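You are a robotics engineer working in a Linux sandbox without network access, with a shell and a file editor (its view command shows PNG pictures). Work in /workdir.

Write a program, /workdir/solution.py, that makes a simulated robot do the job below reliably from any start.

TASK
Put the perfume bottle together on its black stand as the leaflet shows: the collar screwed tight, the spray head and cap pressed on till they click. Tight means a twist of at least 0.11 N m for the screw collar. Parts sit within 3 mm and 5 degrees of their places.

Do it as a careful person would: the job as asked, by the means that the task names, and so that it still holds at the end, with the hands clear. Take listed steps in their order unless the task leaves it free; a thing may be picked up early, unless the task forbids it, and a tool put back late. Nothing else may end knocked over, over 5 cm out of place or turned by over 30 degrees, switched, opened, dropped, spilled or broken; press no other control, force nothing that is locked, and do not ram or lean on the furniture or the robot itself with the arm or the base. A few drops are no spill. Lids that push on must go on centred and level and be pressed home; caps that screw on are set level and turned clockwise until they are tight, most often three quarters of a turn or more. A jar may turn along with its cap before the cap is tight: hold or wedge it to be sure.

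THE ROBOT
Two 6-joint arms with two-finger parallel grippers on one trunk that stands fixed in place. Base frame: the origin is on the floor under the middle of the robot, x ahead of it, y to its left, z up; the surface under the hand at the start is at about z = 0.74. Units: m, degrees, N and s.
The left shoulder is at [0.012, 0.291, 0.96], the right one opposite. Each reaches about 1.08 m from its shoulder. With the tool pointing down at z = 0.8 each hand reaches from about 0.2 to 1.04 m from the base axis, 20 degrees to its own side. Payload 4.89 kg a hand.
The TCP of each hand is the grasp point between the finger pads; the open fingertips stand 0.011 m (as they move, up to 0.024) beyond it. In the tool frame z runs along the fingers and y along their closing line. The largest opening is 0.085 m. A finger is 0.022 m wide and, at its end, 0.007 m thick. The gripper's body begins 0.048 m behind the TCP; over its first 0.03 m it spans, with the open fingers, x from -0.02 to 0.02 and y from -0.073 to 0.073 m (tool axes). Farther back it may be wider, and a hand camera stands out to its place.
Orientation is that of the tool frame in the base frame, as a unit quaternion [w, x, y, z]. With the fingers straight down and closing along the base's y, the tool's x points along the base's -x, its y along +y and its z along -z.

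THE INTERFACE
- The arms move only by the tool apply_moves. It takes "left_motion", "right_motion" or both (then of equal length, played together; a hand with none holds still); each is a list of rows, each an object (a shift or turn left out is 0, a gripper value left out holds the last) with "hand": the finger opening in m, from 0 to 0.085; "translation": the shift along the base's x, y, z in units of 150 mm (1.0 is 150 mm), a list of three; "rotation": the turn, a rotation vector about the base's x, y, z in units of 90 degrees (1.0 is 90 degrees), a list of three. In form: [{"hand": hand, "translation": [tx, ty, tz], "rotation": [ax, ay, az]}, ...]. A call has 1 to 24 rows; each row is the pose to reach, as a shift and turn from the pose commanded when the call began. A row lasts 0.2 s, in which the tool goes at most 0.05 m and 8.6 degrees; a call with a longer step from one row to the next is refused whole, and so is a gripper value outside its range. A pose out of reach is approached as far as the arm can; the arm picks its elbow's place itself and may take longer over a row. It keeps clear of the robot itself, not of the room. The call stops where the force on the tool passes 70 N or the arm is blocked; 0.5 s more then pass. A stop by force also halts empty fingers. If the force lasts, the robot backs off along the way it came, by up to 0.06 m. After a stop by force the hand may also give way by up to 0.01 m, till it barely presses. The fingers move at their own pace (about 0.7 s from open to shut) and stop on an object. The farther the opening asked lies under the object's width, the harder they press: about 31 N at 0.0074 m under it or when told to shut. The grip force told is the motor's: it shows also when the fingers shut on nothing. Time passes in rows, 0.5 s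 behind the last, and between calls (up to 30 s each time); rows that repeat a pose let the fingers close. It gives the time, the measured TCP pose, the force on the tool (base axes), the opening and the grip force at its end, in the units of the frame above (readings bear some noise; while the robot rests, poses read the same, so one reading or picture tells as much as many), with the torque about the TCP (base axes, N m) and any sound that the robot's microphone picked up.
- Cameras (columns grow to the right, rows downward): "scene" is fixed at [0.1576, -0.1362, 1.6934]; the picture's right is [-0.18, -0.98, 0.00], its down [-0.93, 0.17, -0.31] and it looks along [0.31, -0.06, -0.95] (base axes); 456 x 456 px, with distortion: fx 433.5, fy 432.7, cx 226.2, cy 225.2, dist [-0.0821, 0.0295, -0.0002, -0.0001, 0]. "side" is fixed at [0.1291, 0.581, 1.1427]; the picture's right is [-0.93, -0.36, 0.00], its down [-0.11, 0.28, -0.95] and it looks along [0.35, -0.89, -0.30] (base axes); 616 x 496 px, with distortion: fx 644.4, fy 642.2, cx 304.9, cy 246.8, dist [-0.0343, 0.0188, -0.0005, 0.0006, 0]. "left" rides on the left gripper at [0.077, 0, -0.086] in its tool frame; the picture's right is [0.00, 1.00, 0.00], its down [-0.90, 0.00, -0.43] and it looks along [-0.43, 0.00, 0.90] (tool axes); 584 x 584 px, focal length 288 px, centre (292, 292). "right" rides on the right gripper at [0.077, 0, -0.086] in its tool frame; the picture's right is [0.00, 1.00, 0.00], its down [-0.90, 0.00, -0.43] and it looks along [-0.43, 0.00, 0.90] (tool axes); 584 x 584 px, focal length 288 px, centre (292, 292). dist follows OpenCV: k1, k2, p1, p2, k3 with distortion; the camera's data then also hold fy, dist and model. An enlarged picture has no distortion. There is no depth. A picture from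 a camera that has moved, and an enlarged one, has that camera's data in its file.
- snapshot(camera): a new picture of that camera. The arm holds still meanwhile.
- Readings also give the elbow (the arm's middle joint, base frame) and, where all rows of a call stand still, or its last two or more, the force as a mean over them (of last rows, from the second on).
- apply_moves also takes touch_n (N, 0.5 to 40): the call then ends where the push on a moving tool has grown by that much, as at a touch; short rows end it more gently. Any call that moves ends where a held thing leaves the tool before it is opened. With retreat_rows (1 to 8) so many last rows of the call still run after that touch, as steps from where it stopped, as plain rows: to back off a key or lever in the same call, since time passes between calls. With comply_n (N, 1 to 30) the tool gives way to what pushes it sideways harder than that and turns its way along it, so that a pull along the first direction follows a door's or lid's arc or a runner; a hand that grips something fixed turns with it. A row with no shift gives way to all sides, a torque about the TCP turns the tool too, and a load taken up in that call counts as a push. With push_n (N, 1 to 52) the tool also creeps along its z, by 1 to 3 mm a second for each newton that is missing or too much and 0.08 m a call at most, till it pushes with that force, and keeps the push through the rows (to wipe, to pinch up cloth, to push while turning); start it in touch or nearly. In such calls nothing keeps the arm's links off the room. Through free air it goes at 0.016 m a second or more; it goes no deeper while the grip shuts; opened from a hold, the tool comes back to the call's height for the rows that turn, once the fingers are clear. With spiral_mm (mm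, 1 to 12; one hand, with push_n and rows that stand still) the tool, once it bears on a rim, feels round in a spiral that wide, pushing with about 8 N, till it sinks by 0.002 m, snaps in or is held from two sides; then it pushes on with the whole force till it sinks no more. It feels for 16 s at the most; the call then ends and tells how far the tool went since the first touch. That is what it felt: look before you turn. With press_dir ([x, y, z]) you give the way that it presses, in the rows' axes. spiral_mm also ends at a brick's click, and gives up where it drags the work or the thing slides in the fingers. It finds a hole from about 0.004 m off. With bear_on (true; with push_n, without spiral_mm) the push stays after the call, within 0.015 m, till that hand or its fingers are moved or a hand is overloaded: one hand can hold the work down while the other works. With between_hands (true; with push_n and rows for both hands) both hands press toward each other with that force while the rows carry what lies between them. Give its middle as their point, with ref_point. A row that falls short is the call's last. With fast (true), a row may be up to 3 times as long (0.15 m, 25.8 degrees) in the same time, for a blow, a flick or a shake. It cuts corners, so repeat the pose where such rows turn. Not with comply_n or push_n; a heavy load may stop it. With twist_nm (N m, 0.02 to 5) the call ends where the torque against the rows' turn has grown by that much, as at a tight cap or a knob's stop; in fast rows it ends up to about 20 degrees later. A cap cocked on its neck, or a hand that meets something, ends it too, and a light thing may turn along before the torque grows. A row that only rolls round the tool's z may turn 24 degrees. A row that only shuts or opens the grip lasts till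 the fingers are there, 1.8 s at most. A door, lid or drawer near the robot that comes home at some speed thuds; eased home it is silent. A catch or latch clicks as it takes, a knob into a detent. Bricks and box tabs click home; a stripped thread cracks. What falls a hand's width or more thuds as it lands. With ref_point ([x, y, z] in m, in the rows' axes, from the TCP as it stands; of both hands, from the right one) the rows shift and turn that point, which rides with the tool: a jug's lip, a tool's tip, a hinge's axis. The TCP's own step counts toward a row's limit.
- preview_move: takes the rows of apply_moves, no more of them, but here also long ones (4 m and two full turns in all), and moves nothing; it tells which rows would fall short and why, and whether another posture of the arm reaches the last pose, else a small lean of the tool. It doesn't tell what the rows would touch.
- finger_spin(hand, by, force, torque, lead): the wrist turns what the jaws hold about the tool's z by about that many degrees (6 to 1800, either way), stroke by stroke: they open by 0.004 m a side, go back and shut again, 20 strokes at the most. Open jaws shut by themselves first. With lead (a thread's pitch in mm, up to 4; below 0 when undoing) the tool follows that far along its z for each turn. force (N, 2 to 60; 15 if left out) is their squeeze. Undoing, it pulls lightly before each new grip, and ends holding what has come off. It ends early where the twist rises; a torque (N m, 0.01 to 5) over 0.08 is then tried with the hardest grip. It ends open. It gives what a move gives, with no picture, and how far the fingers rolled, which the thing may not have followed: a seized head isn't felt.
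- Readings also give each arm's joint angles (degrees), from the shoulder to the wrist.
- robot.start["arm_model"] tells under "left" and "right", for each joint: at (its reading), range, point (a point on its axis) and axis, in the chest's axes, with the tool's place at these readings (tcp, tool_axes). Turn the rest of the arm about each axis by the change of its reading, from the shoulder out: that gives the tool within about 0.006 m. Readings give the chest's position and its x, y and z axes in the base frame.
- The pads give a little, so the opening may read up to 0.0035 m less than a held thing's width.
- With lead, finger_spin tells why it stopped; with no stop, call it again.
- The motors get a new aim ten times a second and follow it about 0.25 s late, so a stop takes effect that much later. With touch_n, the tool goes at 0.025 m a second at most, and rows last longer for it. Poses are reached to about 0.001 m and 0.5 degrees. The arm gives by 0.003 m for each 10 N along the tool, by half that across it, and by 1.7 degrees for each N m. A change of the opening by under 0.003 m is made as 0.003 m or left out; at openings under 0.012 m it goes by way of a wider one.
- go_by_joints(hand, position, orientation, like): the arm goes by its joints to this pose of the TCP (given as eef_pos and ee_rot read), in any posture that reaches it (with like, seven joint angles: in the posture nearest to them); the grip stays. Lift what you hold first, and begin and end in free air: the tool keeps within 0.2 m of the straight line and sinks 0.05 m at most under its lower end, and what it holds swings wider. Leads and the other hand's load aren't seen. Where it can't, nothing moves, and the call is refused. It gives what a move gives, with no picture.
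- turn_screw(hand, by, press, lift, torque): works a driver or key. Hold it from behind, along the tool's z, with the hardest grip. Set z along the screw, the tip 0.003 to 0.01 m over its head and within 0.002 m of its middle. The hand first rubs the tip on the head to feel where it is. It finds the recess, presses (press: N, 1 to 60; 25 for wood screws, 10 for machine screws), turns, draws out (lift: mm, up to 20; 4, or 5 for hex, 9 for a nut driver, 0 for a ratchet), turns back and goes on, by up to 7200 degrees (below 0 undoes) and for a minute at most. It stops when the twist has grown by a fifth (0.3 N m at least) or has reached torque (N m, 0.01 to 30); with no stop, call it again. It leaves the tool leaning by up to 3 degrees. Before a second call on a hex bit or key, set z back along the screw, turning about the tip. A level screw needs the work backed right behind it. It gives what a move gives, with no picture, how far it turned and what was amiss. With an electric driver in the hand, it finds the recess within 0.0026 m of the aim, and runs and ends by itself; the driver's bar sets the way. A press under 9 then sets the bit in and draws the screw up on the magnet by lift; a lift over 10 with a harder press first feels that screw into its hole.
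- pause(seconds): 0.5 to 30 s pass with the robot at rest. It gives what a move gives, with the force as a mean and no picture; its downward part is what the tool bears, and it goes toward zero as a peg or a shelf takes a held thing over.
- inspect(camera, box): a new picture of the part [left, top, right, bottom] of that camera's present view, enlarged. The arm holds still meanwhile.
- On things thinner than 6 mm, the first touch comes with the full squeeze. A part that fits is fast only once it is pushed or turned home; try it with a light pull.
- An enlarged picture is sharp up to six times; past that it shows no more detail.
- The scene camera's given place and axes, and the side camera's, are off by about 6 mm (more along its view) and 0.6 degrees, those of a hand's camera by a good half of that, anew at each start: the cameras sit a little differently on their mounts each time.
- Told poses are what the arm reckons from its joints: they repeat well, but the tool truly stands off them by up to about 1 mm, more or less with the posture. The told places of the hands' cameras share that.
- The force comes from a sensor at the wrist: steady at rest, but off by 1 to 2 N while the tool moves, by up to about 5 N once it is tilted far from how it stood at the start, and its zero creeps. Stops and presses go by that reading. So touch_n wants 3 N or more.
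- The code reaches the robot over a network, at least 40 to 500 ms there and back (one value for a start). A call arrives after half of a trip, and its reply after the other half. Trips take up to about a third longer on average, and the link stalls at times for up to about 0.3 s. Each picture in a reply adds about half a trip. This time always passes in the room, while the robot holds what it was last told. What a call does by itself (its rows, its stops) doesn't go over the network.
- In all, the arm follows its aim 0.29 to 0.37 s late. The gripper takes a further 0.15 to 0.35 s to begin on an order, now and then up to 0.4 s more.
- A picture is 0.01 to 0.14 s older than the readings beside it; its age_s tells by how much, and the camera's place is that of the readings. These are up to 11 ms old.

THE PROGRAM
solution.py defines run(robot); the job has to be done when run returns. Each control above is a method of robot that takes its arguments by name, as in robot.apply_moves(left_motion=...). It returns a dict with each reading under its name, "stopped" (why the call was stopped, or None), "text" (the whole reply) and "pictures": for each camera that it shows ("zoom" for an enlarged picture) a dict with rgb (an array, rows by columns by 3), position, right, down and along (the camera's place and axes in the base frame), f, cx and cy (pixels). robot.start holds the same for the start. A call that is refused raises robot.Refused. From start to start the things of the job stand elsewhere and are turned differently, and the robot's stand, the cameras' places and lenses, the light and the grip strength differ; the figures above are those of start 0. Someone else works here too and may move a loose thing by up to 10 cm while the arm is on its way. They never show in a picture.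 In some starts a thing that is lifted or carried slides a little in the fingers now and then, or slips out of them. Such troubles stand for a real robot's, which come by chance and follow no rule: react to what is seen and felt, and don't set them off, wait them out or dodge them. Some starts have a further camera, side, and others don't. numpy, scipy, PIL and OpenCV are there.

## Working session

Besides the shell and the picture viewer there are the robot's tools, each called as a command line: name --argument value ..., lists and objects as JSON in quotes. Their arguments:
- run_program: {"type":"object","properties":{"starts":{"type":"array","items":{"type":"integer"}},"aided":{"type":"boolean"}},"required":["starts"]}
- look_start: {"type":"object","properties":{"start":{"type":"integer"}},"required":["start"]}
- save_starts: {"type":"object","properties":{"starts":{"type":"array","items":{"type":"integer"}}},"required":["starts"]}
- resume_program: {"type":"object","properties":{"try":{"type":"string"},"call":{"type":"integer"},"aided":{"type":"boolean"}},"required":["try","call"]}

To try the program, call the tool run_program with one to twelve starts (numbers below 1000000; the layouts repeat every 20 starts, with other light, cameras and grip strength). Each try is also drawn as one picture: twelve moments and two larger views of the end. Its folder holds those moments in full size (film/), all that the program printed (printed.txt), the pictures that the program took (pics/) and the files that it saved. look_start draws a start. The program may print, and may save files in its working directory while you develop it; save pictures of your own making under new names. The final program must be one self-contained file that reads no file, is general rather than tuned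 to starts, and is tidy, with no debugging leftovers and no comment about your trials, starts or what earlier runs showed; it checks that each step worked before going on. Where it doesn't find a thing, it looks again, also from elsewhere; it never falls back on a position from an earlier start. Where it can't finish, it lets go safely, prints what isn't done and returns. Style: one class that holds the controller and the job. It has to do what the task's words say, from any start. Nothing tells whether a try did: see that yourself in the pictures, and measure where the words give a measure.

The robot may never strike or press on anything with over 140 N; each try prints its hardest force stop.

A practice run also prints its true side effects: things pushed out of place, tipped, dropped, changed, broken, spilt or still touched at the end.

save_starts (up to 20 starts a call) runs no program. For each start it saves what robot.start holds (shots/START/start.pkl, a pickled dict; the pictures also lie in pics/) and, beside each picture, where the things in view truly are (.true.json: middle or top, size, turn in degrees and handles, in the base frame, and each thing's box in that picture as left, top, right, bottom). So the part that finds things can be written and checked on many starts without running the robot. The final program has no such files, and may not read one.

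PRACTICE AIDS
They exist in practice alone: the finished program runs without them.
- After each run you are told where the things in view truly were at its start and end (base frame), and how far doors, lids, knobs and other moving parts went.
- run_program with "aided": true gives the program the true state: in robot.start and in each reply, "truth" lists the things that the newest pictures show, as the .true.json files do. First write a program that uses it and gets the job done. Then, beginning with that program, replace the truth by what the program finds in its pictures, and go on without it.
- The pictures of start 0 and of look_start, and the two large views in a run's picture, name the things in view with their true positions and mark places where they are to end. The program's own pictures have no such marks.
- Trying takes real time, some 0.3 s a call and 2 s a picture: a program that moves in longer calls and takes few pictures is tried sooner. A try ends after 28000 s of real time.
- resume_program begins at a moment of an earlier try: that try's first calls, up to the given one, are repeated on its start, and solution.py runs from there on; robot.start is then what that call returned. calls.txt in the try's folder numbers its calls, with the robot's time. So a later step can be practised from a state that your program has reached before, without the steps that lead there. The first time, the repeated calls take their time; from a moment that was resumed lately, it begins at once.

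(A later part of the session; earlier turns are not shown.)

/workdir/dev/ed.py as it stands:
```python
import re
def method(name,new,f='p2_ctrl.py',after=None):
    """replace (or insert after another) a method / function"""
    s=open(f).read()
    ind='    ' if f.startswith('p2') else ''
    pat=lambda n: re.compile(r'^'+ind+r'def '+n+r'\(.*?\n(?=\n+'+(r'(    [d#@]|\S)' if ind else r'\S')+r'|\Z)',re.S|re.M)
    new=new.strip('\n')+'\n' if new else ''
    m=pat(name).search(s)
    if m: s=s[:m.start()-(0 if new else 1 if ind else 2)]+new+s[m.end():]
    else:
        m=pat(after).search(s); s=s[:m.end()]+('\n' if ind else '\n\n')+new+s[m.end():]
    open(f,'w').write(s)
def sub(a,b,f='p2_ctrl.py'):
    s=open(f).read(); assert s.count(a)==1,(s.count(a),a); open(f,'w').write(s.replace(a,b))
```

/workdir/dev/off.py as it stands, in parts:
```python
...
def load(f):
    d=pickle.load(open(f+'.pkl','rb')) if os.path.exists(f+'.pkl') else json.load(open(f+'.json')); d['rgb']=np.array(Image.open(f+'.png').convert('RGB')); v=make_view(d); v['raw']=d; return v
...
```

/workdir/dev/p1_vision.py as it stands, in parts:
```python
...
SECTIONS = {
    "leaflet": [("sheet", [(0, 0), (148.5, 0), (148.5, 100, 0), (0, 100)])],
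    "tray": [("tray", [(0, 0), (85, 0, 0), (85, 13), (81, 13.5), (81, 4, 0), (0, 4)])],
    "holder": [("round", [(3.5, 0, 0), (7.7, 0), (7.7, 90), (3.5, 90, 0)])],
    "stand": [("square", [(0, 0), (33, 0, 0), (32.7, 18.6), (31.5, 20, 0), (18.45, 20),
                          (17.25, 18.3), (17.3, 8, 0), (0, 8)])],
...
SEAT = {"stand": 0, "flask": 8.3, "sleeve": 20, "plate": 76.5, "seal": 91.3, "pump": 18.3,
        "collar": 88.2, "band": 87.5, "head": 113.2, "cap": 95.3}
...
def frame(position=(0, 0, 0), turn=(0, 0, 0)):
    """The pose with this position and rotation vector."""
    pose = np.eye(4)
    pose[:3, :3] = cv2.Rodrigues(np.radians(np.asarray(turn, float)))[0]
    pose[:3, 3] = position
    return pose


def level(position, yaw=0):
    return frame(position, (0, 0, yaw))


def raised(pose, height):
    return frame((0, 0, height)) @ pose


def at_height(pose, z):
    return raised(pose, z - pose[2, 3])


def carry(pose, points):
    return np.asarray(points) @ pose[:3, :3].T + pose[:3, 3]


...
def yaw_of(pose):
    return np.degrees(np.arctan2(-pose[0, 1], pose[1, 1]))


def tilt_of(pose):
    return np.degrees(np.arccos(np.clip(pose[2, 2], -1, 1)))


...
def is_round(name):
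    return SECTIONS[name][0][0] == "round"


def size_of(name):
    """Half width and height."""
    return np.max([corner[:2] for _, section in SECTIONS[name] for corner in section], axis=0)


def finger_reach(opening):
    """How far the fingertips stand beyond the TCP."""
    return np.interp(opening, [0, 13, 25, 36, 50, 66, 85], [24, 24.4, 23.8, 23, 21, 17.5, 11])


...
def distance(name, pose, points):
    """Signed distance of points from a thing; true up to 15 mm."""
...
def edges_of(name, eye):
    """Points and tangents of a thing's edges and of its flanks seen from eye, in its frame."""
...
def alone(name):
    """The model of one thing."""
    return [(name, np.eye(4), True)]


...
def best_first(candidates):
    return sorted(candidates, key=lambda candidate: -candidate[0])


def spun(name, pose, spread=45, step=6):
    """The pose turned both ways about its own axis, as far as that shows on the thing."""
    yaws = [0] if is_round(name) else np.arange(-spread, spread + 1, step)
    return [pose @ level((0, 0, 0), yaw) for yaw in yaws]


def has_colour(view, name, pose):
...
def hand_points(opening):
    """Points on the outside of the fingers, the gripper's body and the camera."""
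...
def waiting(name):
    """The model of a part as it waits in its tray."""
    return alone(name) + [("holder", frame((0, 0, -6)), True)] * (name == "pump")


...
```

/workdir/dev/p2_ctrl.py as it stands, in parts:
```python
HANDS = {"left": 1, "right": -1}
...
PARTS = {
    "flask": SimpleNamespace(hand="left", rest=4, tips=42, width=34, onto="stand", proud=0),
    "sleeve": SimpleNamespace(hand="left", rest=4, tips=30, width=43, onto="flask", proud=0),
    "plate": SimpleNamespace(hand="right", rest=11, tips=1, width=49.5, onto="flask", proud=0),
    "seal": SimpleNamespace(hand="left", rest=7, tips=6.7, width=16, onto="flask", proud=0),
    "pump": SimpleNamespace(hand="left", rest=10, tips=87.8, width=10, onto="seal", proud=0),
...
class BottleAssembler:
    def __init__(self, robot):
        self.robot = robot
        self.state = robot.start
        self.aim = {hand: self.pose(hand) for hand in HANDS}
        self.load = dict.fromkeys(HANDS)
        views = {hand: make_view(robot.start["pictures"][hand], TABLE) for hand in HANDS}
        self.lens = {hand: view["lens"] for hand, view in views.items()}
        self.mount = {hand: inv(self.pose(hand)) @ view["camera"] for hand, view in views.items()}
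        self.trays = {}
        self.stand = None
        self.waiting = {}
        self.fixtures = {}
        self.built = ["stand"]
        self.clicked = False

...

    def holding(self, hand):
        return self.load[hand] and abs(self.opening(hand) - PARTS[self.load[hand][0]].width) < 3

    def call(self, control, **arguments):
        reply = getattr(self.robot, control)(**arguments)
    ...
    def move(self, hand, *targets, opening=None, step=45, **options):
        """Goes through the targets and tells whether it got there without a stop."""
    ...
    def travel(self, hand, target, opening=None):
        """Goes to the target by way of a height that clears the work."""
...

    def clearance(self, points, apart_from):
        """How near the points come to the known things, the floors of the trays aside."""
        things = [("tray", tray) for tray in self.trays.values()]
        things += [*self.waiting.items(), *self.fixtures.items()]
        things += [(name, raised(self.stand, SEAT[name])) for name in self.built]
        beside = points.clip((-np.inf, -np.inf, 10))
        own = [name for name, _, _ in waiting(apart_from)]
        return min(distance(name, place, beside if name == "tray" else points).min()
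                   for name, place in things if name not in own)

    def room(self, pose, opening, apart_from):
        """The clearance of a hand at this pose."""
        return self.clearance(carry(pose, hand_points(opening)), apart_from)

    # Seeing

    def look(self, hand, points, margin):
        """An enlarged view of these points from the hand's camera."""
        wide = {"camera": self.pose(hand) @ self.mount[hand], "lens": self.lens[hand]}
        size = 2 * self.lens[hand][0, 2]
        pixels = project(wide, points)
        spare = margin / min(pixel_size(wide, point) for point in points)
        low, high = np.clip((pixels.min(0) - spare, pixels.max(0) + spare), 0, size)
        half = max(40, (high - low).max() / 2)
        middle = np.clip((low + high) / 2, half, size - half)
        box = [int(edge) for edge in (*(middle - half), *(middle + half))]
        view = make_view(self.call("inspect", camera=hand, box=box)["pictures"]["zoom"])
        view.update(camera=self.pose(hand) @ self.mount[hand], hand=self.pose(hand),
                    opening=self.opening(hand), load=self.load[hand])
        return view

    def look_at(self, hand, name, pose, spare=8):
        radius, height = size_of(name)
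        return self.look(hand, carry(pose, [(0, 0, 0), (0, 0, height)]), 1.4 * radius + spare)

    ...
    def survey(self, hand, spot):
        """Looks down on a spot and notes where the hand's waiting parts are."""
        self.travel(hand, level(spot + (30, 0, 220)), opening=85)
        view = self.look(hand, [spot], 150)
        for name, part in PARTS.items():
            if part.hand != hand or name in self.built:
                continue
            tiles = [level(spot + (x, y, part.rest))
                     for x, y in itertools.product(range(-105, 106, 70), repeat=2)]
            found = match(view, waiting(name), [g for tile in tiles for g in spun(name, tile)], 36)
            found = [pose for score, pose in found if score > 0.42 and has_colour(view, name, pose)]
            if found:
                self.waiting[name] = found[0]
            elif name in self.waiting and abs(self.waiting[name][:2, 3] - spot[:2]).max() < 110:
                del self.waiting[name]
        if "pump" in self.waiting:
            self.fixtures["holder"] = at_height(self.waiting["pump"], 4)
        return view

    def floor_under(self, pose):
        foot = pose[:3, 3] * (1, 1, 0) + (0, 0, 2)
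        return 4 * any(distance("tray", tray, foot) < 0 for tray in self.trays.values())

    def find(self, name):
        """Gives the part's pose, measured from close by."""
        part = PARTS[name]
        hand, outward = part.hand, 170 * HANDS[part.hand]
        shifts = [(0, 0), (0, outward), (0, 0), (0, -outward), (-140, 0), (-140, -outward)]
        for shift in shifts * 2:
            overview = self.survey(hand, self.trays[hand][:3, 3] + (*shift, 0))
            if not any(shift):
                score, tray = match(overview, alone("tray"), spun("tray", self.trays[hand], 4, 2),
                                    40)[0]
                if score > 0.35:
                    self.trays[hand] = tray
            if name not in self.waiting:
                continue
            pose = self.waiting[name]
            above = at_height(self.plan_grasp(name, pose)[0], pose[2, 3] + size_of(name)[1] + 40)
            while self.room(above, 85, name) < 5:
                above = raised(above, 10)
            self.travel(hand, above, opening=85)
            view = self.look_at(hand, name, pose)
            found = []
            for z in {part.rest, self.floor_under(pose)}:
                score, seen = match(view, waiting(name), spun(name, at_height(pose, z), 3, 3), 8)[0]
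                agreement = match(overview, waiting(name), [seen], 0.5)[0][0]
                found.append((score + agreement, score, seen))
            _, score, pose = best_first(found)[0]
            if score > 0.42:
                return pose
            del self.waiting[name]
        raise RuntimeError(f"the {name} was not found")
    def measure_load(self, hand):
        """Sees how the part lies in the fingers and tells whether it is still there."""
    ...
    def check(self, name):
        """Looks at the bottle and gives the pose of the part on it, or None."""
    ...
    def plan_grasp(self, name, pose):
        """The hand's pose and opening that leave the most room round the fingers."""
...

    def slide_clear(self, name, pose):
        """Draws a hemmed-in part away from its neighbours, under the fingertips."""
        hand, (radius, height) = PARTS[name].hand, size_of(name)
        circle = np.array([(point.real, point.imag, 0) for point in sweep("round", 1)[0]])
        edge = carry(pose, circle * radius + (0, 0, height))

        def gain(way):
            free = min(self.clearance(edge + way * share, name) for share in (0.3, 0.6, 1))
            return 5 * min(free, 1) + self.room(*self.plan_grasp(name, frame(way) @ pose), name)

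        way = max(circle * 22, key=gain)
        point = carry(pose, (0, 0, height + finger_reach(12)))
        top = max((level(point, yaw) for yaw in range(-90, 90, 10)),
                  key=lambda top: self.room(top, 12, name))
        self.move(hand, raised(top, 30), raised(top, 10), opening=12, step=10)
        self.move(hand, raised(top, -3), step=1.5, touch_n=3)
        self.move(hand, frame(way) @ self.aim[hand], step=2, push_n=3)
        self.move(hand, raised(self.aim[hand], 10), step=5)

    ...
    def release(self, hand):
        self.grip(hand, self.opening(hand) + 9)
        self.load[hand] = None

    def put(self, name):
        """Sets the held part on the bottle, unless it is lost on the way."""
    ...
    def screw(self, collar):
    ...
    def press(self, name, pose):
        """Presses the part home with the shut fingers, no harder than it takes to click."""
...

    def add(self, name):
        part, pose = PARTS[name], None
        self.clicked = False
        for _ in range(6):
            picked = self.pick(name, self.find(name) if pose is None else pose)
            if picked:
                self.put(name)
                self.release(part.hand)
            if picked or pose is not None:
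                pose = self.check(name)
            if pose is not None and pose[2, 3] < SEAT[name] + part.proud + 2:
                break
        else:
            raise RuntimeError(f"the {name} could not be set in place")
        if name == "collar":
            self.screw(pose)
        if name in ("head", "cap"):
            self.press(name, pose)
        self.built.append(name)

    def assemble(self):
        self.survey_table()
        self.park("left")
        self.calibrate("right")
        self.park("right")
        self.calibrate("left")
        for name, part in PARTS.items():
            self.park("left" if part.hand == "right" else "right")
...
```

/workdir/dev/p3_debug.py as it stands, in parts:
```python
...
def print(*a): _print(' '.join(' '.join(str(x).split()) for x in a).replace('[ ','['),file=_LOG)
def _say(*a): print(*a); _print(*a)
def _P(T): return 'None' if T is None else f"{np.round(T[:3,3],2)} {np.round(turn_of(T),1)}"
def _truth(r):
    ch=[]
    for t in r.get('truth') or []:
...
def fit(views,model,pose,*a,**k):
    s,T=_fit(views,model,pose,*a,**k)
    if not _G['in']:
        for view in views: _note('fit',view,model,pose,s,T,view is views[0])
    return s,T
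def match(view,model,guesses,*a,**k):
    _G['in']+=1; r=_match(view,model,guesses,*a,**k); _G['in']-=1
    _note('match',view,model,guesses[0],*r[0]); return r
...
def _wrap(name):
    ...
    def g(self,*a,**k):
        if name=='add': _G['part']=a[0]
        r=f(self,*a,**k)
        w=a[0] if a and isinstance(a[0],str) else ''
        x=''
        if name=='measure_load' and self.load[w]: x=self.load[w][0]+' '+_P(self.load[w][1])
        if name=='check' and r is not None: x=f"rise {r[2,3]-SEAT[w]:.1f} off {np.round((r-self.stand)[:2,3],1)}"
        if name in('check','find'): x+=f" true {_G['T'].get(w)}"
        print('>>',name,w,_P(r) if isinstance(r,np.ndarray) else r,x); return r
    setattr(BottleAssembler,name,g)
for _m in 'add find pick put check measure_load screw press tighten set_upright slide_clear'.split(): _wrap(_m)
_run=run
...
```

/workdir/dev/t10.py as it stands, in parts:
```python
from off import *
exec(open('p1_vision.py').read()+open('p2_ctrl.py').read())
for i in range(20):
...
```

View /tmp/a.png

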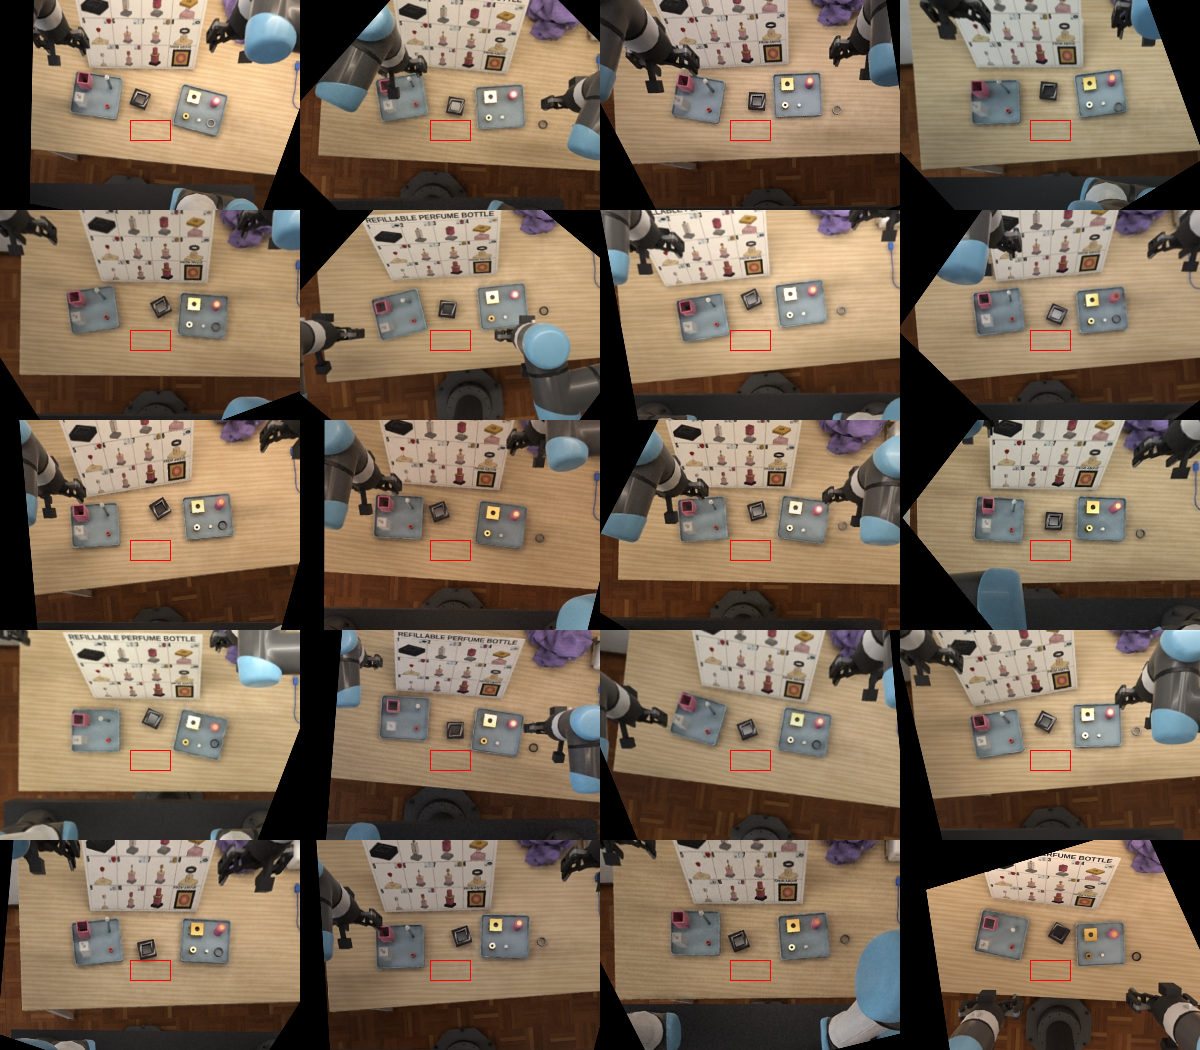

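```bash
cd /workdir/dev && cp p1_vision.py p1_v016.py && cp p2_ctrl.py p2_v016.py && cat > /tmp/e.py <<'EOF'
from ed import *
method('middle_of','''
def middle_of(name, pose):
    return carry(pose, (0, 0, size_of(name)[1] / 2))


def resting(name, turn, point):
    """The pose with this turn that lies on a level surface through the point, centred over it."""
    lowest = carry(turn, edges_of(name, (0, 0, 0))[0])[:, 2].min()
    return frame(np.subtract(point, (*middle_of(name, turn)[:2], lowest))) @ turn


def attitudes(name):
    """The turns in which a part can come to rest: upright, upside down and on its side."""
    yaws = np.arange(0, 360, min(10, 330 / size_of(name)[1]))
    return (spun(name, frame()) + spun(name, frame(turn=(180, 0, 0)))
            + [level((0, 0, 0), yaw) @ frame(turn=(0, 90, 0)) for yaw in yaws])
''','p1_vision.py',after='spun')
method('landing','''
def landing(name, held):
    """The pose at the origin in which a held part can be set down without much lean of the hand."""
    return resting(name, frame(turn=(0, 90 * round((pitch_of(held) + 24) / 90), 0)), (0, 0, 0))


def regrips(name, pose):
    """Lists (merit, grasp, opening) for ways to take a part as it lies, the best first.

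    It counts most how nearly upright the part can then be set down, and next how much of it
    is between the pads and how little it has to be dropped.
    """
    radius = size_of(name)[0]
    widest = [corner[1] for corner in SECTIONS[name][0][1] if corner[0] > radius - 0.3]
    flank = np.arange(min(widest), max(widest), 0.25)[:, None] * (0, 0, 1)
    floor = carry(pose, edges_of(name, (0, 0, 0))[0])[:, 2].min()
    holds = [(0, 2 * radius)] + [(-12.6, 4), (12.6, 4)] * (name == "band" and tilt_of(pose) < 30)
    spins = np.arange(0, 360, 90)
    if is_round(name):
        spins = np.arange(0, 360, 30) + np.degrees(np.arctan2(pose[2, 1], pose[2, 0]))
    plans = []
    for (aside, width), spin, pitch in itertools.product(holds, spins, range(-180, 180, 15)):
        part = pose @ level((0, 0, 0), spin)
        centred = part @ frame(flank.mean(0) + (0, aside, 0), (0, pitch, 0))
        if tilt_of(centred) > 40 or abs(yaw_of(centred)) > 110 or aside and pitch:
            continue
        landed = landing(name, inv(centred) @ part)
        reach = finger_reach(width)
        tips = list(itertools.product((-11, 11), (-width / 2 - 9, width / 2 + 9), [-reach]))
        for along, beyond in itertools.product(range(-10, 11, 2), np.arange(-2, 16, 0.75)):
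            grasp = centred @ frame((along, 0, reach - beyond))
            x, _, z = carry(inv(grasp) @ part, flank).T
            grip = np.minimum(11 - abs(x), z + reach).clip(0, 3).sum() / 12
            drop = max(0, 1 - carry(landed @ inv(part) @ grasp, tips)[:, 2].min())
            if grip > 2 and carry(grasp, tips)[:, 2].min() > floor + 0.7:
                merit = min(grip, 12) - drop / 3 - tilt_of(landed) / 6 - tilt_of(grasp) / 15
                plans.append((merit - abs(along) / 50, grasp, width + 10))
    return best_first(plans)
''','p1_vision.py',after='hand_points')
method('pitch_of','''
def pitch_of(pose):
    return np.degrees(np.arctan2(pose[0, 2], pose[2, 2]))
''','p1_vision.py',after='yaw_of')

sub('''        self.waiting = {}
''','''        self.waiting = {}
        self.astray = {}
''')
method('holding','''
    def holding(self, hand):
        return self.load[hand] is not None and self.opening(hand) > 2
''')
method('things','''
    def things(self, apart_from):
        """Lists (name, pose) of the known things round a part."""
        things = [("tray", tray) for tray in self.trays.values()]
        things += [*self.waiting.items(), *self.fixtures.items()]
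        things += [(name, raised(self.stand, SEAT[name])) for name in self.built]
        return [thing for thing in things if thing[0] != apart_from]
''',after='park')
method('clearance','')
method('room','''
    def room(self, pose, opening, apart_from):
        """How near a hand at this pose comes to the known things, the trays' floors aside."""
        points = carry(pose, hand_points(opening))
        beside = points.clip((-np.inf, -np.inf, 10))
        return min(distance(name, place, beside if name == "tray" else points).min()
                   for name, place in self.things(apart_from))

    def hover(self, name, pose):
        """Takes the part's hand, open, to the pose or as far over it as keeps it clear."""
        while self.room(pose, 85, name) < 5:
            pose = raised(pose, 10)
        self.travel(PARTS[name].hand, pose, opening=85)

    def free_spot(self, apart_from):
        """A place on the table in front of the work that is far from everything."""
        middle = sum(tray[:3, 3] for tray in self.trays.values()) / 2
        return max((middle + (x, y, 0) for x in (-145, -95, -45) for y in (-70, 0, 70)),
                   key=lambda spot: min(norm(spot[:2] - place[:2, 3]) - size_of(name)[0]
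                                        for name, place in self.things(apart_from)))
''')
method('overview','''
    def overview(self, hand, spot):
        self.travel(hand, level((spot[0] + 30, spot[1], 220)), opening=85)
        return self.look(hand, [spot * (1, 1, 0)], 150)
''',after='look_at')
sub('''        self.travel(hand, level(spot + (30, 0, 220)), opening=85)
        view = self.look(hand, [spot], 150)
''','''        view = self.overview(hand, spot)
''')
method('floor_under','''
    def floor_under(self, point):
        """The point of the table or of a tray's floor below this one."""
        inside = any(distance("tray", tray, (*point[:2], 2)) < 0 for tray in self.trays.values())
        return np.array((*point[:2], 4 * inside))
''')
sub('self.floor_under(pose)}','self.floor_under(pose[:3, 3])[2]}')
sub('''            above = at_height(self.plan_grasp(name, pose)[0], pose[2, 3] + size_of(name)[1] + 40)
            while self.room(above, 85, name) < 5:
                above = raised(above, 10)
            self.travel(hand, above, opening=85)
''','''            grasp, _ = self.plan_grasp(name, pose)
            self.hover(name, at_height(grasp, pose[2, 3] + size_of(name)[1] + 40))
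''')
sub('''        shifts = [(0, 0), (0, outward), (0, 0), (0, -outward), (-140, 0), (-140, -outward)]
        for shift in shifts * 2:
            overview = self.survey(hand, self.trays[hand][:3, 3] + (*shift, 0))
            if not any(shift):
''','''        for shift in (0, outward, 0):
            overview = self.survey(hand, self.trays[hand][:3, 3] + (0, shift, 0))
            if not shift:
''')
sub('''            del self.waiting[name]
        raise RuntimeError(f"the {name} was not found")
''','''            del self.waiting[name]
        return self.trace(name, self.trays[hand][:3, 3])
''')
method('trace','''
    def trace(self, name, near):
        """Gives the pose of a part that may lie in any way, searching outward from a point."""
        hand = PARTS[name].hand
        middle = sum(tray[:3, 3] for tray in self.trays.values()) / 2
        spots = [middle + (x, y, 0) for x in (-130, 40) for y in range(-340, 341, 170)]
        spots = [near] + sorted(spots, key=lambda spot: norm(spot - near))
        for spot in spots[:9]:
            view, found = self.overview(hand, spot), []
            for x, y in itertools.product(range(-105, 106, 70), repeat=2):
                point = self.floor_under(spot + (x, y, 0))
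                guesses = [resting(name, turn, point) for turn in attitudes(name)]
                found += [(score, pose)
                          for score, pose in match(view, alone(name), guesses, 36, (3, 3, 1, 5, 5, 5))
                          if score > 0.3 and has_colour(view, name, pose)
                          and self.is_vacant(name, pose)][:1]
            for _, pose in best_first(found)[:3]:
                score, pose = self.examine(name, pose)
                if score > 0.45:
                    return pose
        raise RuntimeError(f"the {name} was not found")

    def is_vacant(self, name, pose):
        """Whether the part could lie so without cutting through a known thing."""
        points = carry(pose, edges_of(name, (0, 0, 0))[0])
        return all(np.mean(distance(other, place, points) < -1) < 0.1
                   for other, place in self.things(name) if other != "tray")

    def examine(self, name, pose):
        """Looks at what may be the part from three sides; gives (score, pose) for how it lies."""
        hand, point = PARTS[name].hand, self.floor_under(middle_of(name, pose))
        leans = [frame(turn=(x, y, 0)) @ pose
                 for x, y in itertools.product(range(-30, 31, 10), repeat=2)]
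        turns = attitudes(name) + leans + [turn @ frame(turn=(180, 0, 0)) for turn in leans]
        guesses = [resting(name, turn, point) for turn in turns]
        views, found, free = [], [], (3, 3, 3, 8, 8, 8)
        for yaw, back in ((80, 45), (-80, 45), (0, 10)):
            self.hover(name, level(point, yaw) @ frame((-back, 0, 120)))
            views.append(self.look_at(hand, name, pose, 12))
            found += match(views[-1], alone(name), guesses, 18, (3, 3, 1, 5, 5, 5))[:5]
        return best_first(fit(views, alone(name), pose, free, frame(point), 2) for _, pose in found)[0]
''',after='find')
method('slide_clear','')
method('pick','''
    def take(self, name, pose, grasp, opening):
        """Goes down round the part and shuts the fingers, unless they meet something first."""
        hand = PARTS[name].hand
        self.move(hand, grasp, touch_n=5)
        if self.pose(hand)[2, 3] < grasp[2, 3] + 1.5:
            if opening > PARTS[name].width + 6:
                self.grip(hand, opening - 7)
            self.grip(hand, 0)
            held = inv(self.pose(hand)) @ pose
            self.load[hand] = name, frame(held[:3, 3] * (1, 0, 1), (0, pitch_of(held), 0))
        return self.holding(hand)

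    def pick(self, name, pose):
        """Takes the part from above, or else makes that possible; tells whether it is held."""
        part = PARTS[name]
        hand = part.hand
        grasp, opening = self.plan_grasp(name, pose)
        if tilt_of(pose) > 7 or self.room(grasp, opening, name) < 0:
            self.rearrange(name, pose)
            return False
        self.move(hand, at_height(grasp, self.pose(hand)[2, 3]),
                  at_height(grasp, pose[2, 3] + size_of(name)[1] + 30), opening=opening)
        if (self.take(name, pose, grasp, opening) and abs(self.opening(hand) - part.width) < 1.3
                and self.measure_load(hand)):
            self.waiting.pop(name, None)
            self.move(hand, raised(grasp, 90 if name == "pump" else 10), step=10)
            return True
        self.release(hand)
        return False

    def rearrange(self, name, pose):
        """Moves a toppled or hemmed-in part to a free place, turning it towards upright."""
        hand = PARTS[name].hand
        for _, grasp, opening in regrips(name, pose):
            way = [grasp @ frame((0, 0, back)) for back in (0, 12, 35)]
            if all(self.room(step, opening, name) > 1 for step in way):
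                break
        else:
            raise RuntimeError(f"the fingers cannot get round the {name}")
        print("REGRIP", name, round(_, 1), _P(grasp), _P(inv(grasp) @ pose))  # dev
        self.travel(hand, way[-1], opening=opening)
        self.waiting.pop(name, None)
        if self.take(name, pose, grasp, opening):
            self.set_down(hand)
        else:
            self.release(hand)
        self.astray[name] = carry(self.pose(hand), (0, 0, -20))

    def set_down(self, hand):
        """Sets the held part on a free spot of the table, or an upright pump in its holder."""
        name, held = self.load[hand]
        target, spot, approach = landing(name, held), self.free_spot(name), 12
        if name == "pump" and tilt_of(target) < 1:
            spot, approach = self.fixtures["holder"][:3, 3] + (0, 0, 16), 90
            self.move(hand, raised(self.aim[hand], 30), step=10)
            self.measure_load(hand)
        low = level(spot, 90 * HANDS[hand]) @ target @ inv(self.load[hand][1])
        low = raised(low, max(-2, 1 - carry(low, hand_points(self.opening(hand)))[:, 2].min()))
        self.travel(hand, raised(low, approach))
        if self.holding(hand):
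            self.move(hand, low, step=3, touch_n=4)
        self.release(hand)
''')
method('add','''
    def add(self, name):
        part, pose = PARTS[name], None
        self.clicked = False
        for _ in range(12):
            if pose is None:
                pose = self.trace(name, self.astray[name]) if name in self.astray else self.find(name)
                if not self.pick(name, pose):
                    pose = None
                    continue
            else:
                self.pick(name, pose)
            if self.load[part.hand]:
                self.put(name)
                self.release(part.hand)
            self.astray[name] = self.pose(part.hand)[:3, 3]
            pose = self.check(name)
            if pose is not None and pose[2, 3] < SEAT[name] + part.proud + 2:
                break
        else:
            raise RuntimeError(f"the {name} could not be set in place")
        if name == "collar":
            self.screw(pose)
        if name in ("head", "cap"):
            self.press(name, pose)
        self.built.append(name)
''')
sub("set_upright slide_clear'","trace examine rearrange take set_down'",'p3_debug.py')
sub("if name in('check','find'):","if name in('check','find','trace'):",'p3_debug.py')
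sub("print('>>',name,w,_P(r) if isinstance(r,np.ndarray) else r,x)","print('>>',name,w,_P(r) if isinstance(r,np.ndarray) else (f'{r[0]:.2f} mid{middle_of(w,r[1]).round(1)} tilt {tilt_of(r[1]):.0f}' if name=='examine' else r),x)",'p3_debug.py')
EOF
PYTHONPATH=. python /tmp/e.py
cat > h_drop.py <<'EOF'

# harness: lets go of each part once on the way
_put=BottleAssembler.put; _done=set()
def _dput(self,name):
    if name in _done or name in SKIP: return _put(self,name)
    _done.add(name); hand=PARTS[name].hand
    rng=np.random.default_rng(int(abs(self.stand[0,3])*1000)+len(_done))
    a=self.pose(hand); b=self.stand[:3,3]+(0,HANDS[hand]*70,0)
    p=a[:3,3]+(b-a[:3,3])*rng.uniform(0,1); p[2]=132-self.load[hand][1][2,3]
    T=level(p,rng.uniform(-60,60))@frame(turn=(0,rng.uniform(0,40),0))
    self.travel(hand,T); print('DROP',name); self.grip(hand,self.opening(hand)+12)
BottleAssembler.put=_dput
SKIP=()
EOF
sed -i 's/elif l.startswith(">> slide_clear").*/elif l.startswith(">> rearrange"): out.append(f"rearr:{w[2]}#{n}")\n        elif l.startswith("DROP"): out.append(f"\\n   DROP:{w[1]}#{n}")\n        elif l.startswith(">> examine"): out.append(f"ex{w[3]}\/{w[-1]}")\n        elif l.startswith(">> trace"): out.append(f"(true {w[-1]}")/' sm
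./mk dev h_drop.py
```

```text
1201 ../solution.py
```

```bash
cd /workdir/dev && cat > t16.py <<'EOF'
from off import *
np.set_printoptions(suppress=True,precision=1,linewidth=200)
for name in SEAT:
    if name=='stand': continue
    for lab,turn in (('up',frame()),('side',level((0,0,0),20)@frame(turn=(0,-90,0))),('side2',level((0,0,0),20)@frame(turn=(0,90,0))),('down',frame(turn=(180,0,0)))):
        P=resting(name,turn,(0,0,0)); t=time.time(); R=regrips(name,P)
        m,g,o=R[0]; held=inv(g)@P; held=frame(held[:3,3]*(1,0,1),(0,pitch_of(held),0)); L=landing(name,held); low=L@inv(held)
        print(name,lab,len(R),f'{time.time()-t:.1f}s merit {m:.1f} pick tilt {tilt_of(g):.0f} yaw {yaw_of(g):.0f} low {carry(g,hand_points(o-10))[:,2].min():.1f} -> part tilt {tilt_of(L):.0f} hand pitch {pitch_of(low):.0f} drop {1-carry(low,hand_points(o-10))[:,2].min():.1f}')
EOF
python t16.py
```

```text
flask up 3846 0.2s merit 12.0 pick tilt 0 yaw -0 low 36.9 -> part tilt 0 hand pitch 0 drop -35.9
flask side 1040 0.1s merit 10.0 pick tilt 30 yaw 20 low 9.3 -> part tilt 0 hand pitch 60 drop -23.1
flask side2 1040 0.1s merit -3.0 pick tilt 0 yaw 20 low 14.5 -> part tilt 90 hand pitch 0 drop -13.5
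flask down 3846 0.2s merit -5.0 pick tilt 30 yaw 90 low 49.4 -> part tilt 90 hand pitch 60 drop -7.5
sleeve up 3846 0.2s merit 12.0 pick tilt 0 yaw -0 low 30.6 -> part tilt 0 hand pitch 0 drop -29.6
sleeve side 1176 0.1s merit 10.0 pick tilt 30 yaw 20 low 13.8 -> part tilt 0 hand pitch 60 drop -16.8
sleeve side2 1176 0.1s merit -3.0 pick tilt 0 yaw 20 low 19.0 -> part tilt 90 hand pitch 0 drop -18.0
sleeve down 3846 0.2s merit -5.0 pick tilt 30 yaw 90 low 25.0 -> part tilt 90 hand pitch 60 drop -11.9
plate up 456 0.1s merit 6.5 pick tilt 0 yaw -0 low 1.4 -> part tilt 0 hand pitch 0 drop -0.4
plate side 1100 0.1s merit 5.7 pick tilt 30 yaw 20 low 12.3 -> part tilt 0 hand pitch 60 drop 5.2
plate side2 1100 0.1s merit -5.5 pick tilt 0 yaw 20 low 21.4 -> part tilt 90 hand pitch 0 drop -20.4
plate down 789 0.1s merit -9.5 pick tilt 30 yaw 0 low 0.8 -> part tilt 90 hand pitch 60 drop -4.8
seal up 1456 0.3s merit 5.0 pick tilt 0 yaw -0 low 2.9 -> part tilt 0 hand pitch 0 drop -1.9
seal side 188 0.1s merit 0.4 pick tilt 30 yaw 20 low 1.0 -> part tilt 0 hand pitch 60 drop 7.6
seal side2 188 0.1s merit -10.0 pick tilt 0 yaw 20 low 4.7 -> part tilt 90 hand pitch 0 drop -3.8
seal down 63 0.3s merit -27.3 pick tilt 0 yaw 90 low 0.9 -> part tilt 180 hand pitch 0 drop 0.1
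pump up 5670 0.3s merit 3.0 pick tilt 0 yaw -0 low 79.6 -> part tilt 0 hand pitch 0 drop -78.6
pump side 145 0.1s merit 0.9 pick tilt 30 yaw 20 low 0.8 -> part tilt 0 hand pitch 60 drop -68.4
pump side2 145 0.1s merit -12.0 pick tilt 0 yaw 20 low 4.5 -> part tilt 90 hand pitch 0 drop -3.5
pump down 4704 0.3s merit -14.1 pick tilt 30 yaw 90 low 4.0 -> part tilt 90 hand pitch 60 drop -0.0
collar up 3766 0.4s merit 12.0 pick tilt 0 yaw -0 low 4.2 -> part tilt 0 hand pitch 0 drop -3.2
collar side 700 0.1s merit 9.9 pick tilt 30 yaw 20 low 2.0 -> part tilt 0 hand pitch 60 drop -0.3
collar side2 700 0.1s merit -3.0 pick tilt 0 yaw 20 low 9.8 -> part tilt 90 hand pitch 0 drop -8.8
collar down 4326 0.4s merit -5.1 pick tilt 30 yaw 90 low 1.0 -> part tilt 90 hand pitch 60 drop 0.2Traceback (most recent call last):
  File "/workdir/dev/t16.py", line 6, in <module>
    P=resting(name,turn,(0,0,0)); t=time.time(); R=regrips(name,P)
                                                   ~~~~~~~^^^^^^^^
  File "/workdir/dev/p1_vision.py", line 448, in regrips
    holds = [(0, 2 * radius)] + [(-12.6, 4), (12.6, 4)] * (name == "band" and tilt_of(pose) < 30)
                                ~~~~~~~~~~~~~~~~~~~~~~~~^~~~~~~~~~~~~~~~~~~~~~~~~~~~~~~~~~~~~~~~~
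TypeError: can't multiply sequence by non-int of type 'numpy.bool'
```

```bash
cd /workdir/dev && cat > /tmp/e.py <<'EOF'
from ed import *
sub('''    holds = [(0, 2 * radius)] + [(-12.6, 4), (12.6, 4)] * (name == "band" and tilt_of(pose) < 30)
''','''    holds = [(0, 2 * radius)]
    if name == "band":
        holds += [(-12.4, 11), (12.4, 11)]
''','p1_vision.py')
sub('or aside and pitch:','or aside and pitch % 180:','p1_vision.py')
sub('if grip > 2 and','if grip > 1.2 and','p1_vision.py')
sub('grasp, width + 10))','grasp, width + (4 if aside else 10)))','p1_vision.py')
sub('''                merit = min(grip, 12) - drop / 3''','''                merit = (-abs(beyond) if aside else min(grip, 12)) - drop / 3''','p1_vision.py')
EOF
PYTHONPATH=. python /tmp/e.py; python t16.py | grep -E "seal|band|head|cap"; ./mk dev h_drop.py
```

```text
seal up 2296 0.3s merit 5.0 pick tilt 0 yaw -0 low 2.9 -> part tilt 0 hand pitch 0 drop -1.9
seal side 277 0.1s merit 0.4 pick tilt 30 yaw 20 low 1.0 -> part tilt 0 hand pitch 60 drop 7.6
seal side2 277 0.1s merit -10.0 pick tilt 0 yaw 20 low 4.7 -> part tilt 90 hand pitch 0 drop -3.8
seal down 273 0.3s merit -19.6 pick tilt 30 yaw 30 low 1.3 -> part tilt 90 hand pitch 60 drop 11.7
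band up 763 0.5s merit 3.2 pick tilt 0 yaw -0 low 1.1 -> part tilt 0 hand pitch 0 drop -0.1
band side 1146 0.1s merit 2.3 pick tilt 30 yaw 20 low 5.9 -> part tilt 0 hand pitch 60 drop 4.5
band side2 1146 0.1s merit -9.0 pick tilt 0 yaw 20 low 14.6 -> part tilt 90 hand pitch 0 drop -13.6
band down 1449 0.4s merit -14.0 pick tilt 30 yaw 90 low 1.1 -> part tilt 90 hand pitch 60 drop 0.5
head up 2310 0.3s merit 9.4 pick tilt 0 yaw -0 low 1.2 -> part tilt 0 hand pitch 0 drop -0.2
head side 217 0.1s merit 2.6 pick tilt 30 yaw 20 low 0.8 -> part tilt 0 hand pitch 60 drop 9.2
head side2 217 0.1s merit -3.0 pick tilt 0 yaw 20 low 3.2 -> part tilt 90 hand pitch 0 drop -2.2
head down 2842 0.3s merit -11.9 pick tilt 30 yaw -60 low 1.0 -> part tilt 90 hand pitch 60 drop 11.3
cap up 8288 0.4s merit 12.0 pick tilt 0 yaw -0 low 20.1 -> part tilt 0 hand pitch 0 drop -19.1
cap side 1291 0.1s merit 10.0 pick tilt 30 yaw 20 low 9.2 -> part tilt 0 hand pitch 60 drop -6.3
cap side2 1291 0.1s merit -3.0 pick tilt 0 yaw 20 low 14.4 -> part tilt 90 hand pitch 0 drop -13.4
cap down 8904 0.4s merit -5.0 pick tilt 30 yaw 90 low 17.9 -> part tilt 90 hand pitch 60 drop -7.4
1203 ../solution.py
```

run_program --starts '[3,18]' --aided true

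```text
start 3: the program ran to its end; ended at 184 s after 74 calls; force stops 0; side effects: none; picture: runs/017_start3/film.png
truly, at the start (base frame, m): perfume stand middle [0.501, -0.076, 0.75], turned -96.0 degrees; glass flask middle [0.421, 0.177, 0.788], turned -88.0 degrees; lacquer sleeve middle [0.499, 0.179, 0.774], turned -88.0 degrees; square shoulder plate middle [0.526, -0.238, 0.756], turned -83.0 degrees; neck seal middle [0.423, 0.082, 0.752], turned -88.0 degrees; pump with its dip tube middle [0.501, 0.084, 0.801], turned -88.0 degrees; neck band middle [0.439, -0.351, 0.747], turned 2.0 degrees; screw collar middle [0.443, -0.236, 0.754], turned -83.0 degrees; spray head middle [0.45, -0.291, 0.75], turned -83.0 degrees; round perfume cap middle [0.537, -0.323, 0.764], turned -83.0 degrees; perfume leaflet middle [0.695, -0.004, 0.873], turned -90.0 degrees; bottle tray middle [0.46, 0.133, 0.787], turned -88.0 degrees; trim tray middle [0.491, -0.281, 0.747], turned -83.0 degrees
truly, at the end (base frame, m): perfume stand middle [0.502, -0.077, 0.75], turned -96.0 degrees; glass flask middle [0.438, -0.041, 0.763], turned 170.0 degrees; lacquer sleeve middle [0.499, 0.179, 0.774], turned -88.0 degrees; square shoulder plate middle [0.526, -0.238, 0.756], turned -83.0 degrees; neck seal middle [0.423, 0.082, 0.752], turned -88.0 degrees; pump with its dip tube middle [0.501, 0.085, 0.801], turned -88.0 degrees; neck band middle [0.439, -0.351, 0.747], turned 2.0 degrees; screw collar middle [0.443, -0.236, 0.754], turned -83.0 degrees; spray head middle [0.45, -0.291, 0.75], turned -83.0 degrees; round perfume cap middle [0.537, -0.323, 0.764], turned -83.0 degrees; bottle tray middle [0.46, 0.133, 0.787], turned -88.0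 degrees; trim tray middle [0.491, -0.281, 0.747], turned -83.0 degrees; perfume leaflet middle [0.695, -0.004, 0.873], turned -90.0 degrees; blue lead middle [0.61, -0.677, 0.742]
, in _dcall
    r=_call(self,control,**a); _G['n']+=1
  File "solution.py", line 559, in call
    reply = getattr(self.robot, control)(**arguments)
           ~~~~~~~~~~~~^^
Refused: row 1 steps farther than a row can; nothing moved

calls 73

start 18: the program ran to its end; ended at 777 s after 295 calls; force stops 1, the hardest at 93 N; side effects: none; picture: runs/017_start18/film.png
truly, at the start (base frame, m): perfume stand middle [0.407, 0.065, 0.75], turned -70.0 degrees; glass flask middle [0.401, 0.279, 0.788], turned -91.0 degrees; lacquer sleeve middle [0.479, 0.278, 0.774], turned -91.0 degrees; square shoulder plate middle [0.463, -0.143, 0.756], turned -86.0 degrees; neck seal middle [0.4, 0.184, 0.752], turned -91.0 degrees; pump with its dip tube middle [0.478, 0.183, 0.801], turned -91.0 degrees; neck band middle [0.417, -0.345, 0.743], turned -109.0 degrees; screw collar middle [0.38, -0.138, 0.754], turned -86.0 degrees; spray head middle [0.384, -0.192, 0.75], turned -86.0 degrees; round perfume cap middle [0.469, -0.229, 0.764], turned -86.0 degrees; bottle tray middle [0.439, 0.233, 0.787], turned -91.0 degrees; purple pyjama top middle [0.814, -0.365, 0.784], its own corners (two of the hem, then the upper outer ends) [[0.908, -0.356, 0.743], [0.804, -0.384, 0.742], [0.894, -0.236, 0.752], [0.883, -0.424, 0.741]], the middle of its top edge [0.704, -0.334, 0.744], 12% lying open; perfume leaflet middle [0.65, 0.03, 0.873], turned -90.0 degrees; trim tray middle [0.426, -0.184, 0.747], turned -86.0 degrees; lit mirror middle [0.762, -0.555, 0.845],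 turned -90.0 degrees; blue plug middle [0.638, -0.55, 0.745], turned -90.0 degrees
truly, at the end (base frame, m): perfume stand middle [0.352, 0.084, 0.75], turned -76.0 degrees; glass flask middle [0.42, 0.164, 0.768], turned -77.0 degrees; lacquer sleeve middle [0.479, 0.278, 0.774], turned -91.0 degrees; square shoulder plate middle [0.463, -0.143, 0.756], turned -86.0 degrees; neck seal middle [0.4, 0.184, 0.752], turned -89.0 degrees; pump with its dip tube middle [0.478, 0.183, 0.801], turned -91.0 degrees; neck band middle [0.417, -0.345, 0.743], turned -109.0 degrees; screw collar middle [0.38, -0.138, 0.754], turned -86.0 degrees; spray head middle [0.384, -0.192, 0.75], turned -86.0 degrees; round perfume cap middle [0.469, -0.229, 0.764], turned -86.0 degrees; trim tray middle [0.426, -0.184, 0.747], turned -86.0 degrees; perfume leaflet middle [0.65, 0.03, 0.873], turned -90.0 degrees; blue lead middle [0.533, -0.585, 0.742]; blue plug middle [0.638, -0.55, 0.745], turned -90.0 degrees; purple pyjama top middle [0.814, -0.365, 0.784], its own corners (two of the hem, then the upper outer ends) [[0.908, -0.356, 0.743], [0.804, -0.384, 0.742], [0.894, -0.236, 0.752], [0.883, -0.424, 0.741]], the middle of its top edge [0.704, -0.334, 0.744], 12% lying open; blue plug middle [0.637, -0.618, 0.744], turned -90.0 degrees
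1176, in g
    r=f(self,*a,**k)
  File "solution.py", line 1081, in add
    pose = self.trace(name, self.astray[name]) if name in self.astray else self.find(name)
           ~~~~~~~~~~^^^^^^^^^^^^^^^^^^^^^^^^^
  File "solution.py", line 1176, in g
    r=f(self,*a,**k)
  File "solution.py", line 793, in trace
    raise RuntimeError(f"the {name} was not found")
RuntimeError: the flask was not found

calls 295
```

```bash
cd /workdir/dev && ./sm 017 | cut -c1-1500; ./lg 017_3 36 80 170 | grep -v "^ fit\|^ match flask 1" | head -90
```

```text
017_start3 73 cal0.72 cal0.67 
   DROP:flask#36 THUD#37 NOCHECK:flask#46 ex0.56/90 (true 90) [#65 out of reach] [#66 out of reach] THUD#67 rearr:flask#67 pick:flask:False#67 [#69 out of reach] [#73 out of reach] t_link.py", line 54, in _answer raise Refused(got["refused"]) Refused: row 1 steps farther than a row can; nothing moved
017_start18 295 cal0.71 cal0.63 
   DROP:flask#43 THUD#44 NOCHECK:flask#53 ex0.27/180 ex0.26/120 ex0.27/64 ex0.27/89 ex0.27/86 ex0.23/90 ex0.29/91 ex0.16/89 ex0.15/88 ex0.25/76 ex0.29/93 ex0.30/122 ex0.25/69 ex0.22/125 ex0.27/92 ex0.26/89 ex0.28/179 ex0.32/91 ex0.31/180 [#242 stopped in row 8 (left hand): the force on the tool passed its limit at 93 N (the readings] ex0.27/83 ex0.19/90 ex0.21/119 ex0.27/119 ex0.24/116 ex0.18/90 race raise RuntimeError(f"the {name} was not found") RuntimeError: the flask was not found
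#36 ap l n7 t79.1 [476.1 51.1 196.4] [-5. 24.6 21.9] F [-0.4, 0.8, -1.0] Mz 0.04 o 33.9 30  
TRUE flask(469,48,130,225,-68,25)
DROP flask
#37 ap l n1 t80.6 [476.1 51.2 196.4] [-5. 24.6 21.9] F [-0.6, 0.8, 0.0] Mz 0.04 o 46.4 0  heard: thud
TRUE flask(456,108,4,38,-39,90)
#38 ap l n1 t82.2 [476.1 51.2 196.4] [-5. 24.6 21.9] F [-0.4, 1.0, -0.2] Mz 0.05 o 55.0 0  
#39 ap l n9 t85.1 [471.8 -72.9 137.3] [-0.1 -0.2 -6.7] F [0.1, 0.5, 0.5] Mz 0.03 o 85.1 0  
#40 inspect left 
 match stand 1 0.77 [501.47 -76.95 0. ] [-0. -0. -6.9]
 match stand 2 0.76 [501.51 -76.94 0. ] [-0. 0. -6.9]
 match flask 2 0.27 [501.2 -76.97 6.12] [-0. -0.1 -6.5]
#41 ap l n3 t87.8 [472. -73. 156.1] [-0.1 -0.1 -6.7] F [-0.1, 0.2, -0.6] Mz 0.01 o 85.1 0  
#42 ap l n3 t89.4 [491. -75.3 137.8] [-0.1 -0.1 -6.7] F [-0.1, -0.5, 0.5] Mz 0.02 o 85.1 0  
#43 inspect left 
 match stand 1 0.76 [501.59 -76.49 0. ] [0. -0. -7.]
 match stand 2 0.73 [501.28 -76.42 0. ] [0. -0. -6.9]
 match flask 2 0.25 [501.61 -76.85 15.86] [-0. 0.1 -6.4]
#44 ap l n3 t92.1 [490.9 -75.4 155.9] [-0.1 -0.2 -6.7] F [0.5, -0.3, -0.8] Mz 0.0 o 85.1 0  
#45 ap l n3 t93.8 [456.9 -71. 137.1] [-0.1 -0.1 -7.1] F [0.0, 0.4, 0.3] Mz 0.02 o 85.1 0  
#46 inspect left 
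 match stand 1 0.77 [501.41 -77.08 0. ] [-0. -0. -6.9]
 match stand 2 0.77 [501.28 -77.08 0. ] [0. -0. -6.9]
 match flask 2 0.32 [501.72 -77.37 12.24] [0.1 0.1 -6.9]
>> check flask None true (456, 108, 4, 38, -39, 90)
#47 ap l n4 t96.6 [456.7 -70.9 220. ] [-0.1 -0.1 -7.1] F [0.4, 0.4, -0.6] Mz 0.0 o 85.1 0  
#48 ap l n5 t98.7 [506. 51.2 220. ] [0. 0.2 -0.2] F [0.4, 0.3, -0.3] Mz 0.02 o 85.1 0  
#49 inspect left 
#50 ap l n15 t115.2 [448.7 64.1 123.7] [-0.1 0. 80. ] F [0.6, 0.2, -0.2] Mz 0.03 o 85.1 0  
#51 inspect left 
#52 ap l n3 t118.7 [448.8 63.9 156. ] [-0.1 0. 80. ] F [0.3, 0.1, -0.7] Mz 0.01 o 85.1 0  
#53 ap l n24 t124.5 [449.6 152.2 124. ] [-0.2 0. -80.2] F [0.2, 0.1, 0.4] Mz 0.01 o 85.1 0  
#54 inspect left 
#55 ap l n3 t127.9 [449.3 152.6 156. ] [-0.2 0. -80. ] F [-0.4, 0.3, -0.9] Mz 0.0 o 85.1 0  
#56 ap l n13 t131.6 [447. 108.2 123.9] [0.1 0.1 -0.1] F [0.7, -0.2, 0.4] Mz 0.03 o 85.1 0  
#57 inspect left 
>> examine flask 0.56 mid[455.5 107.8 21.5] tilt 90 
>> trace flask [452.51 63.4 21.53] [-66.4 71.2 66.5] true (456, 108, 4, 38, -39, 90)
REGRIP flask 10.0 [455.68 109.5 39.37] [-24.7 -22.8 -91.5] [31.07 0. -38.58] [90. -0. -155.9]
#58 ap l n3 t135.6 [447. 108. 156.1] [0.1 0.1 -0.2] F [0.4, -0.1, -0.5] Mz 0.01 o 85.1 0  
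#59 ap l n16 t139.9 [456.6 126.8 69.6] [-24.8 -22.9 -91.4] F [-0.4, 0.4, 0.2] Mz 0.02 o 44.5 0  
#60 ap l n1 t142.3 [455.5 109.6 39.1] [-24.8 -22.9 -91.4] F [0.1, 0.3, 0.4] Mz -0.02 o 44.5 0 touch_n=5 
#61 ap l n1 t144.0 [455.5 109.6 39.1] [-24.8 -22.9 -91.4] F [0.0, 0.3, 0.5] Mz 0.0 o 37.8 0  
#62 ap l n1 t145.7 [455.6 109.7 39.2] [-24.8 -22.9 -91.4] F [0.1, 0.9, 1.0] Mz -0.01 o 34.6 30  
TRUE flask(455,108,4,38,-3,90)
>> take flask True 
#63 ap l n5 t147.7 [455.7 109.7 170.5] [-24.8 -22.9 -91.4] F [0.4, 0.3, -0.9] Mz -0.04 o 33.9 30  
TRUE flask(455,108,132,168,82,91)
#64 ap l n14 t151.6 [384.7 14.5 170.9] [-28. 65.6 154.6] F [-0.1, 2.6, -0.1] Mz -0.09 o 33.9 29  
TRUE flask(398,1,116,208,135,51)
#65 ap l n14 t153.3 [372.4 -3.4 170.7] [-34.9 61.6 136.6] F [-0.5, 1.5, -0.3] Mz -0.03 o 33.9 30  left hand out of reach, approached as far as the arm can: row 3 (row 3: 
TRUE flask(383,-20,116,213,126,39)
#66 ap l n11 t154.9 [370.2 -7. 165.2] [-35.6 61.5 135.5] F [-0.5, 1.3, 0.1] Mz -0.02 o 33.9 30 touch_n=4 left hand out of reach, approached as far as the arm can: row 3 (
TRUE flask(381,-24,110,208,125,38)
#67 ap l n1 t156.8 [370.2 -7. 165.2] [-35.6 61.5 135.5] F [-0.3, 1.6, 0.9] Mz -0.04 o 43.5 0  heard: thud
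TRUE flask(438,-41,0,47,170,82)
>> set_down left None 
>> rearrange flask None 
>> pick flask False 
#68 ap l n9 t159.7 [400.4 32.9 323.5] [12.6 -58.8 -153.1] F [0.6, 0.5, 0.3] Mz -0.09 o 43.5 0  
#69 ap l n24 t161.7 [406.7 27.9 320.1] [-15.6 52.3 153. ] F [0.0, 1.2, 0.5] Mz -0.03 o 85.1 0  left hand out of reach, approached as far as the arm can: row 5 (row 5: joi
#70 inspect left 
#71 ap l n14 t178.6 [414.4 -39.9 205.4] [40.3 -26.3 -138. ] F [0.7, 0.6, 1.7] Mz -0.05 o 85.1 0  
#72 inspect left 
#73 ap l n14 t183.2 [414.3 -13.1 230.6] [-26.8 45. 145.4] F [0.2, 0.8, 0.5] Mz -0.06 o 85.1 0  left hand out of reach, approached as far as the arm can: row 9 (row 9: joi
Traceback (most recent call last): File "solution.py", line 1188, in run try: _run(robot) ~~~~^^^^^^^ File "solution.py", line 1115, in run BottleAssembler(robot).assembl
```

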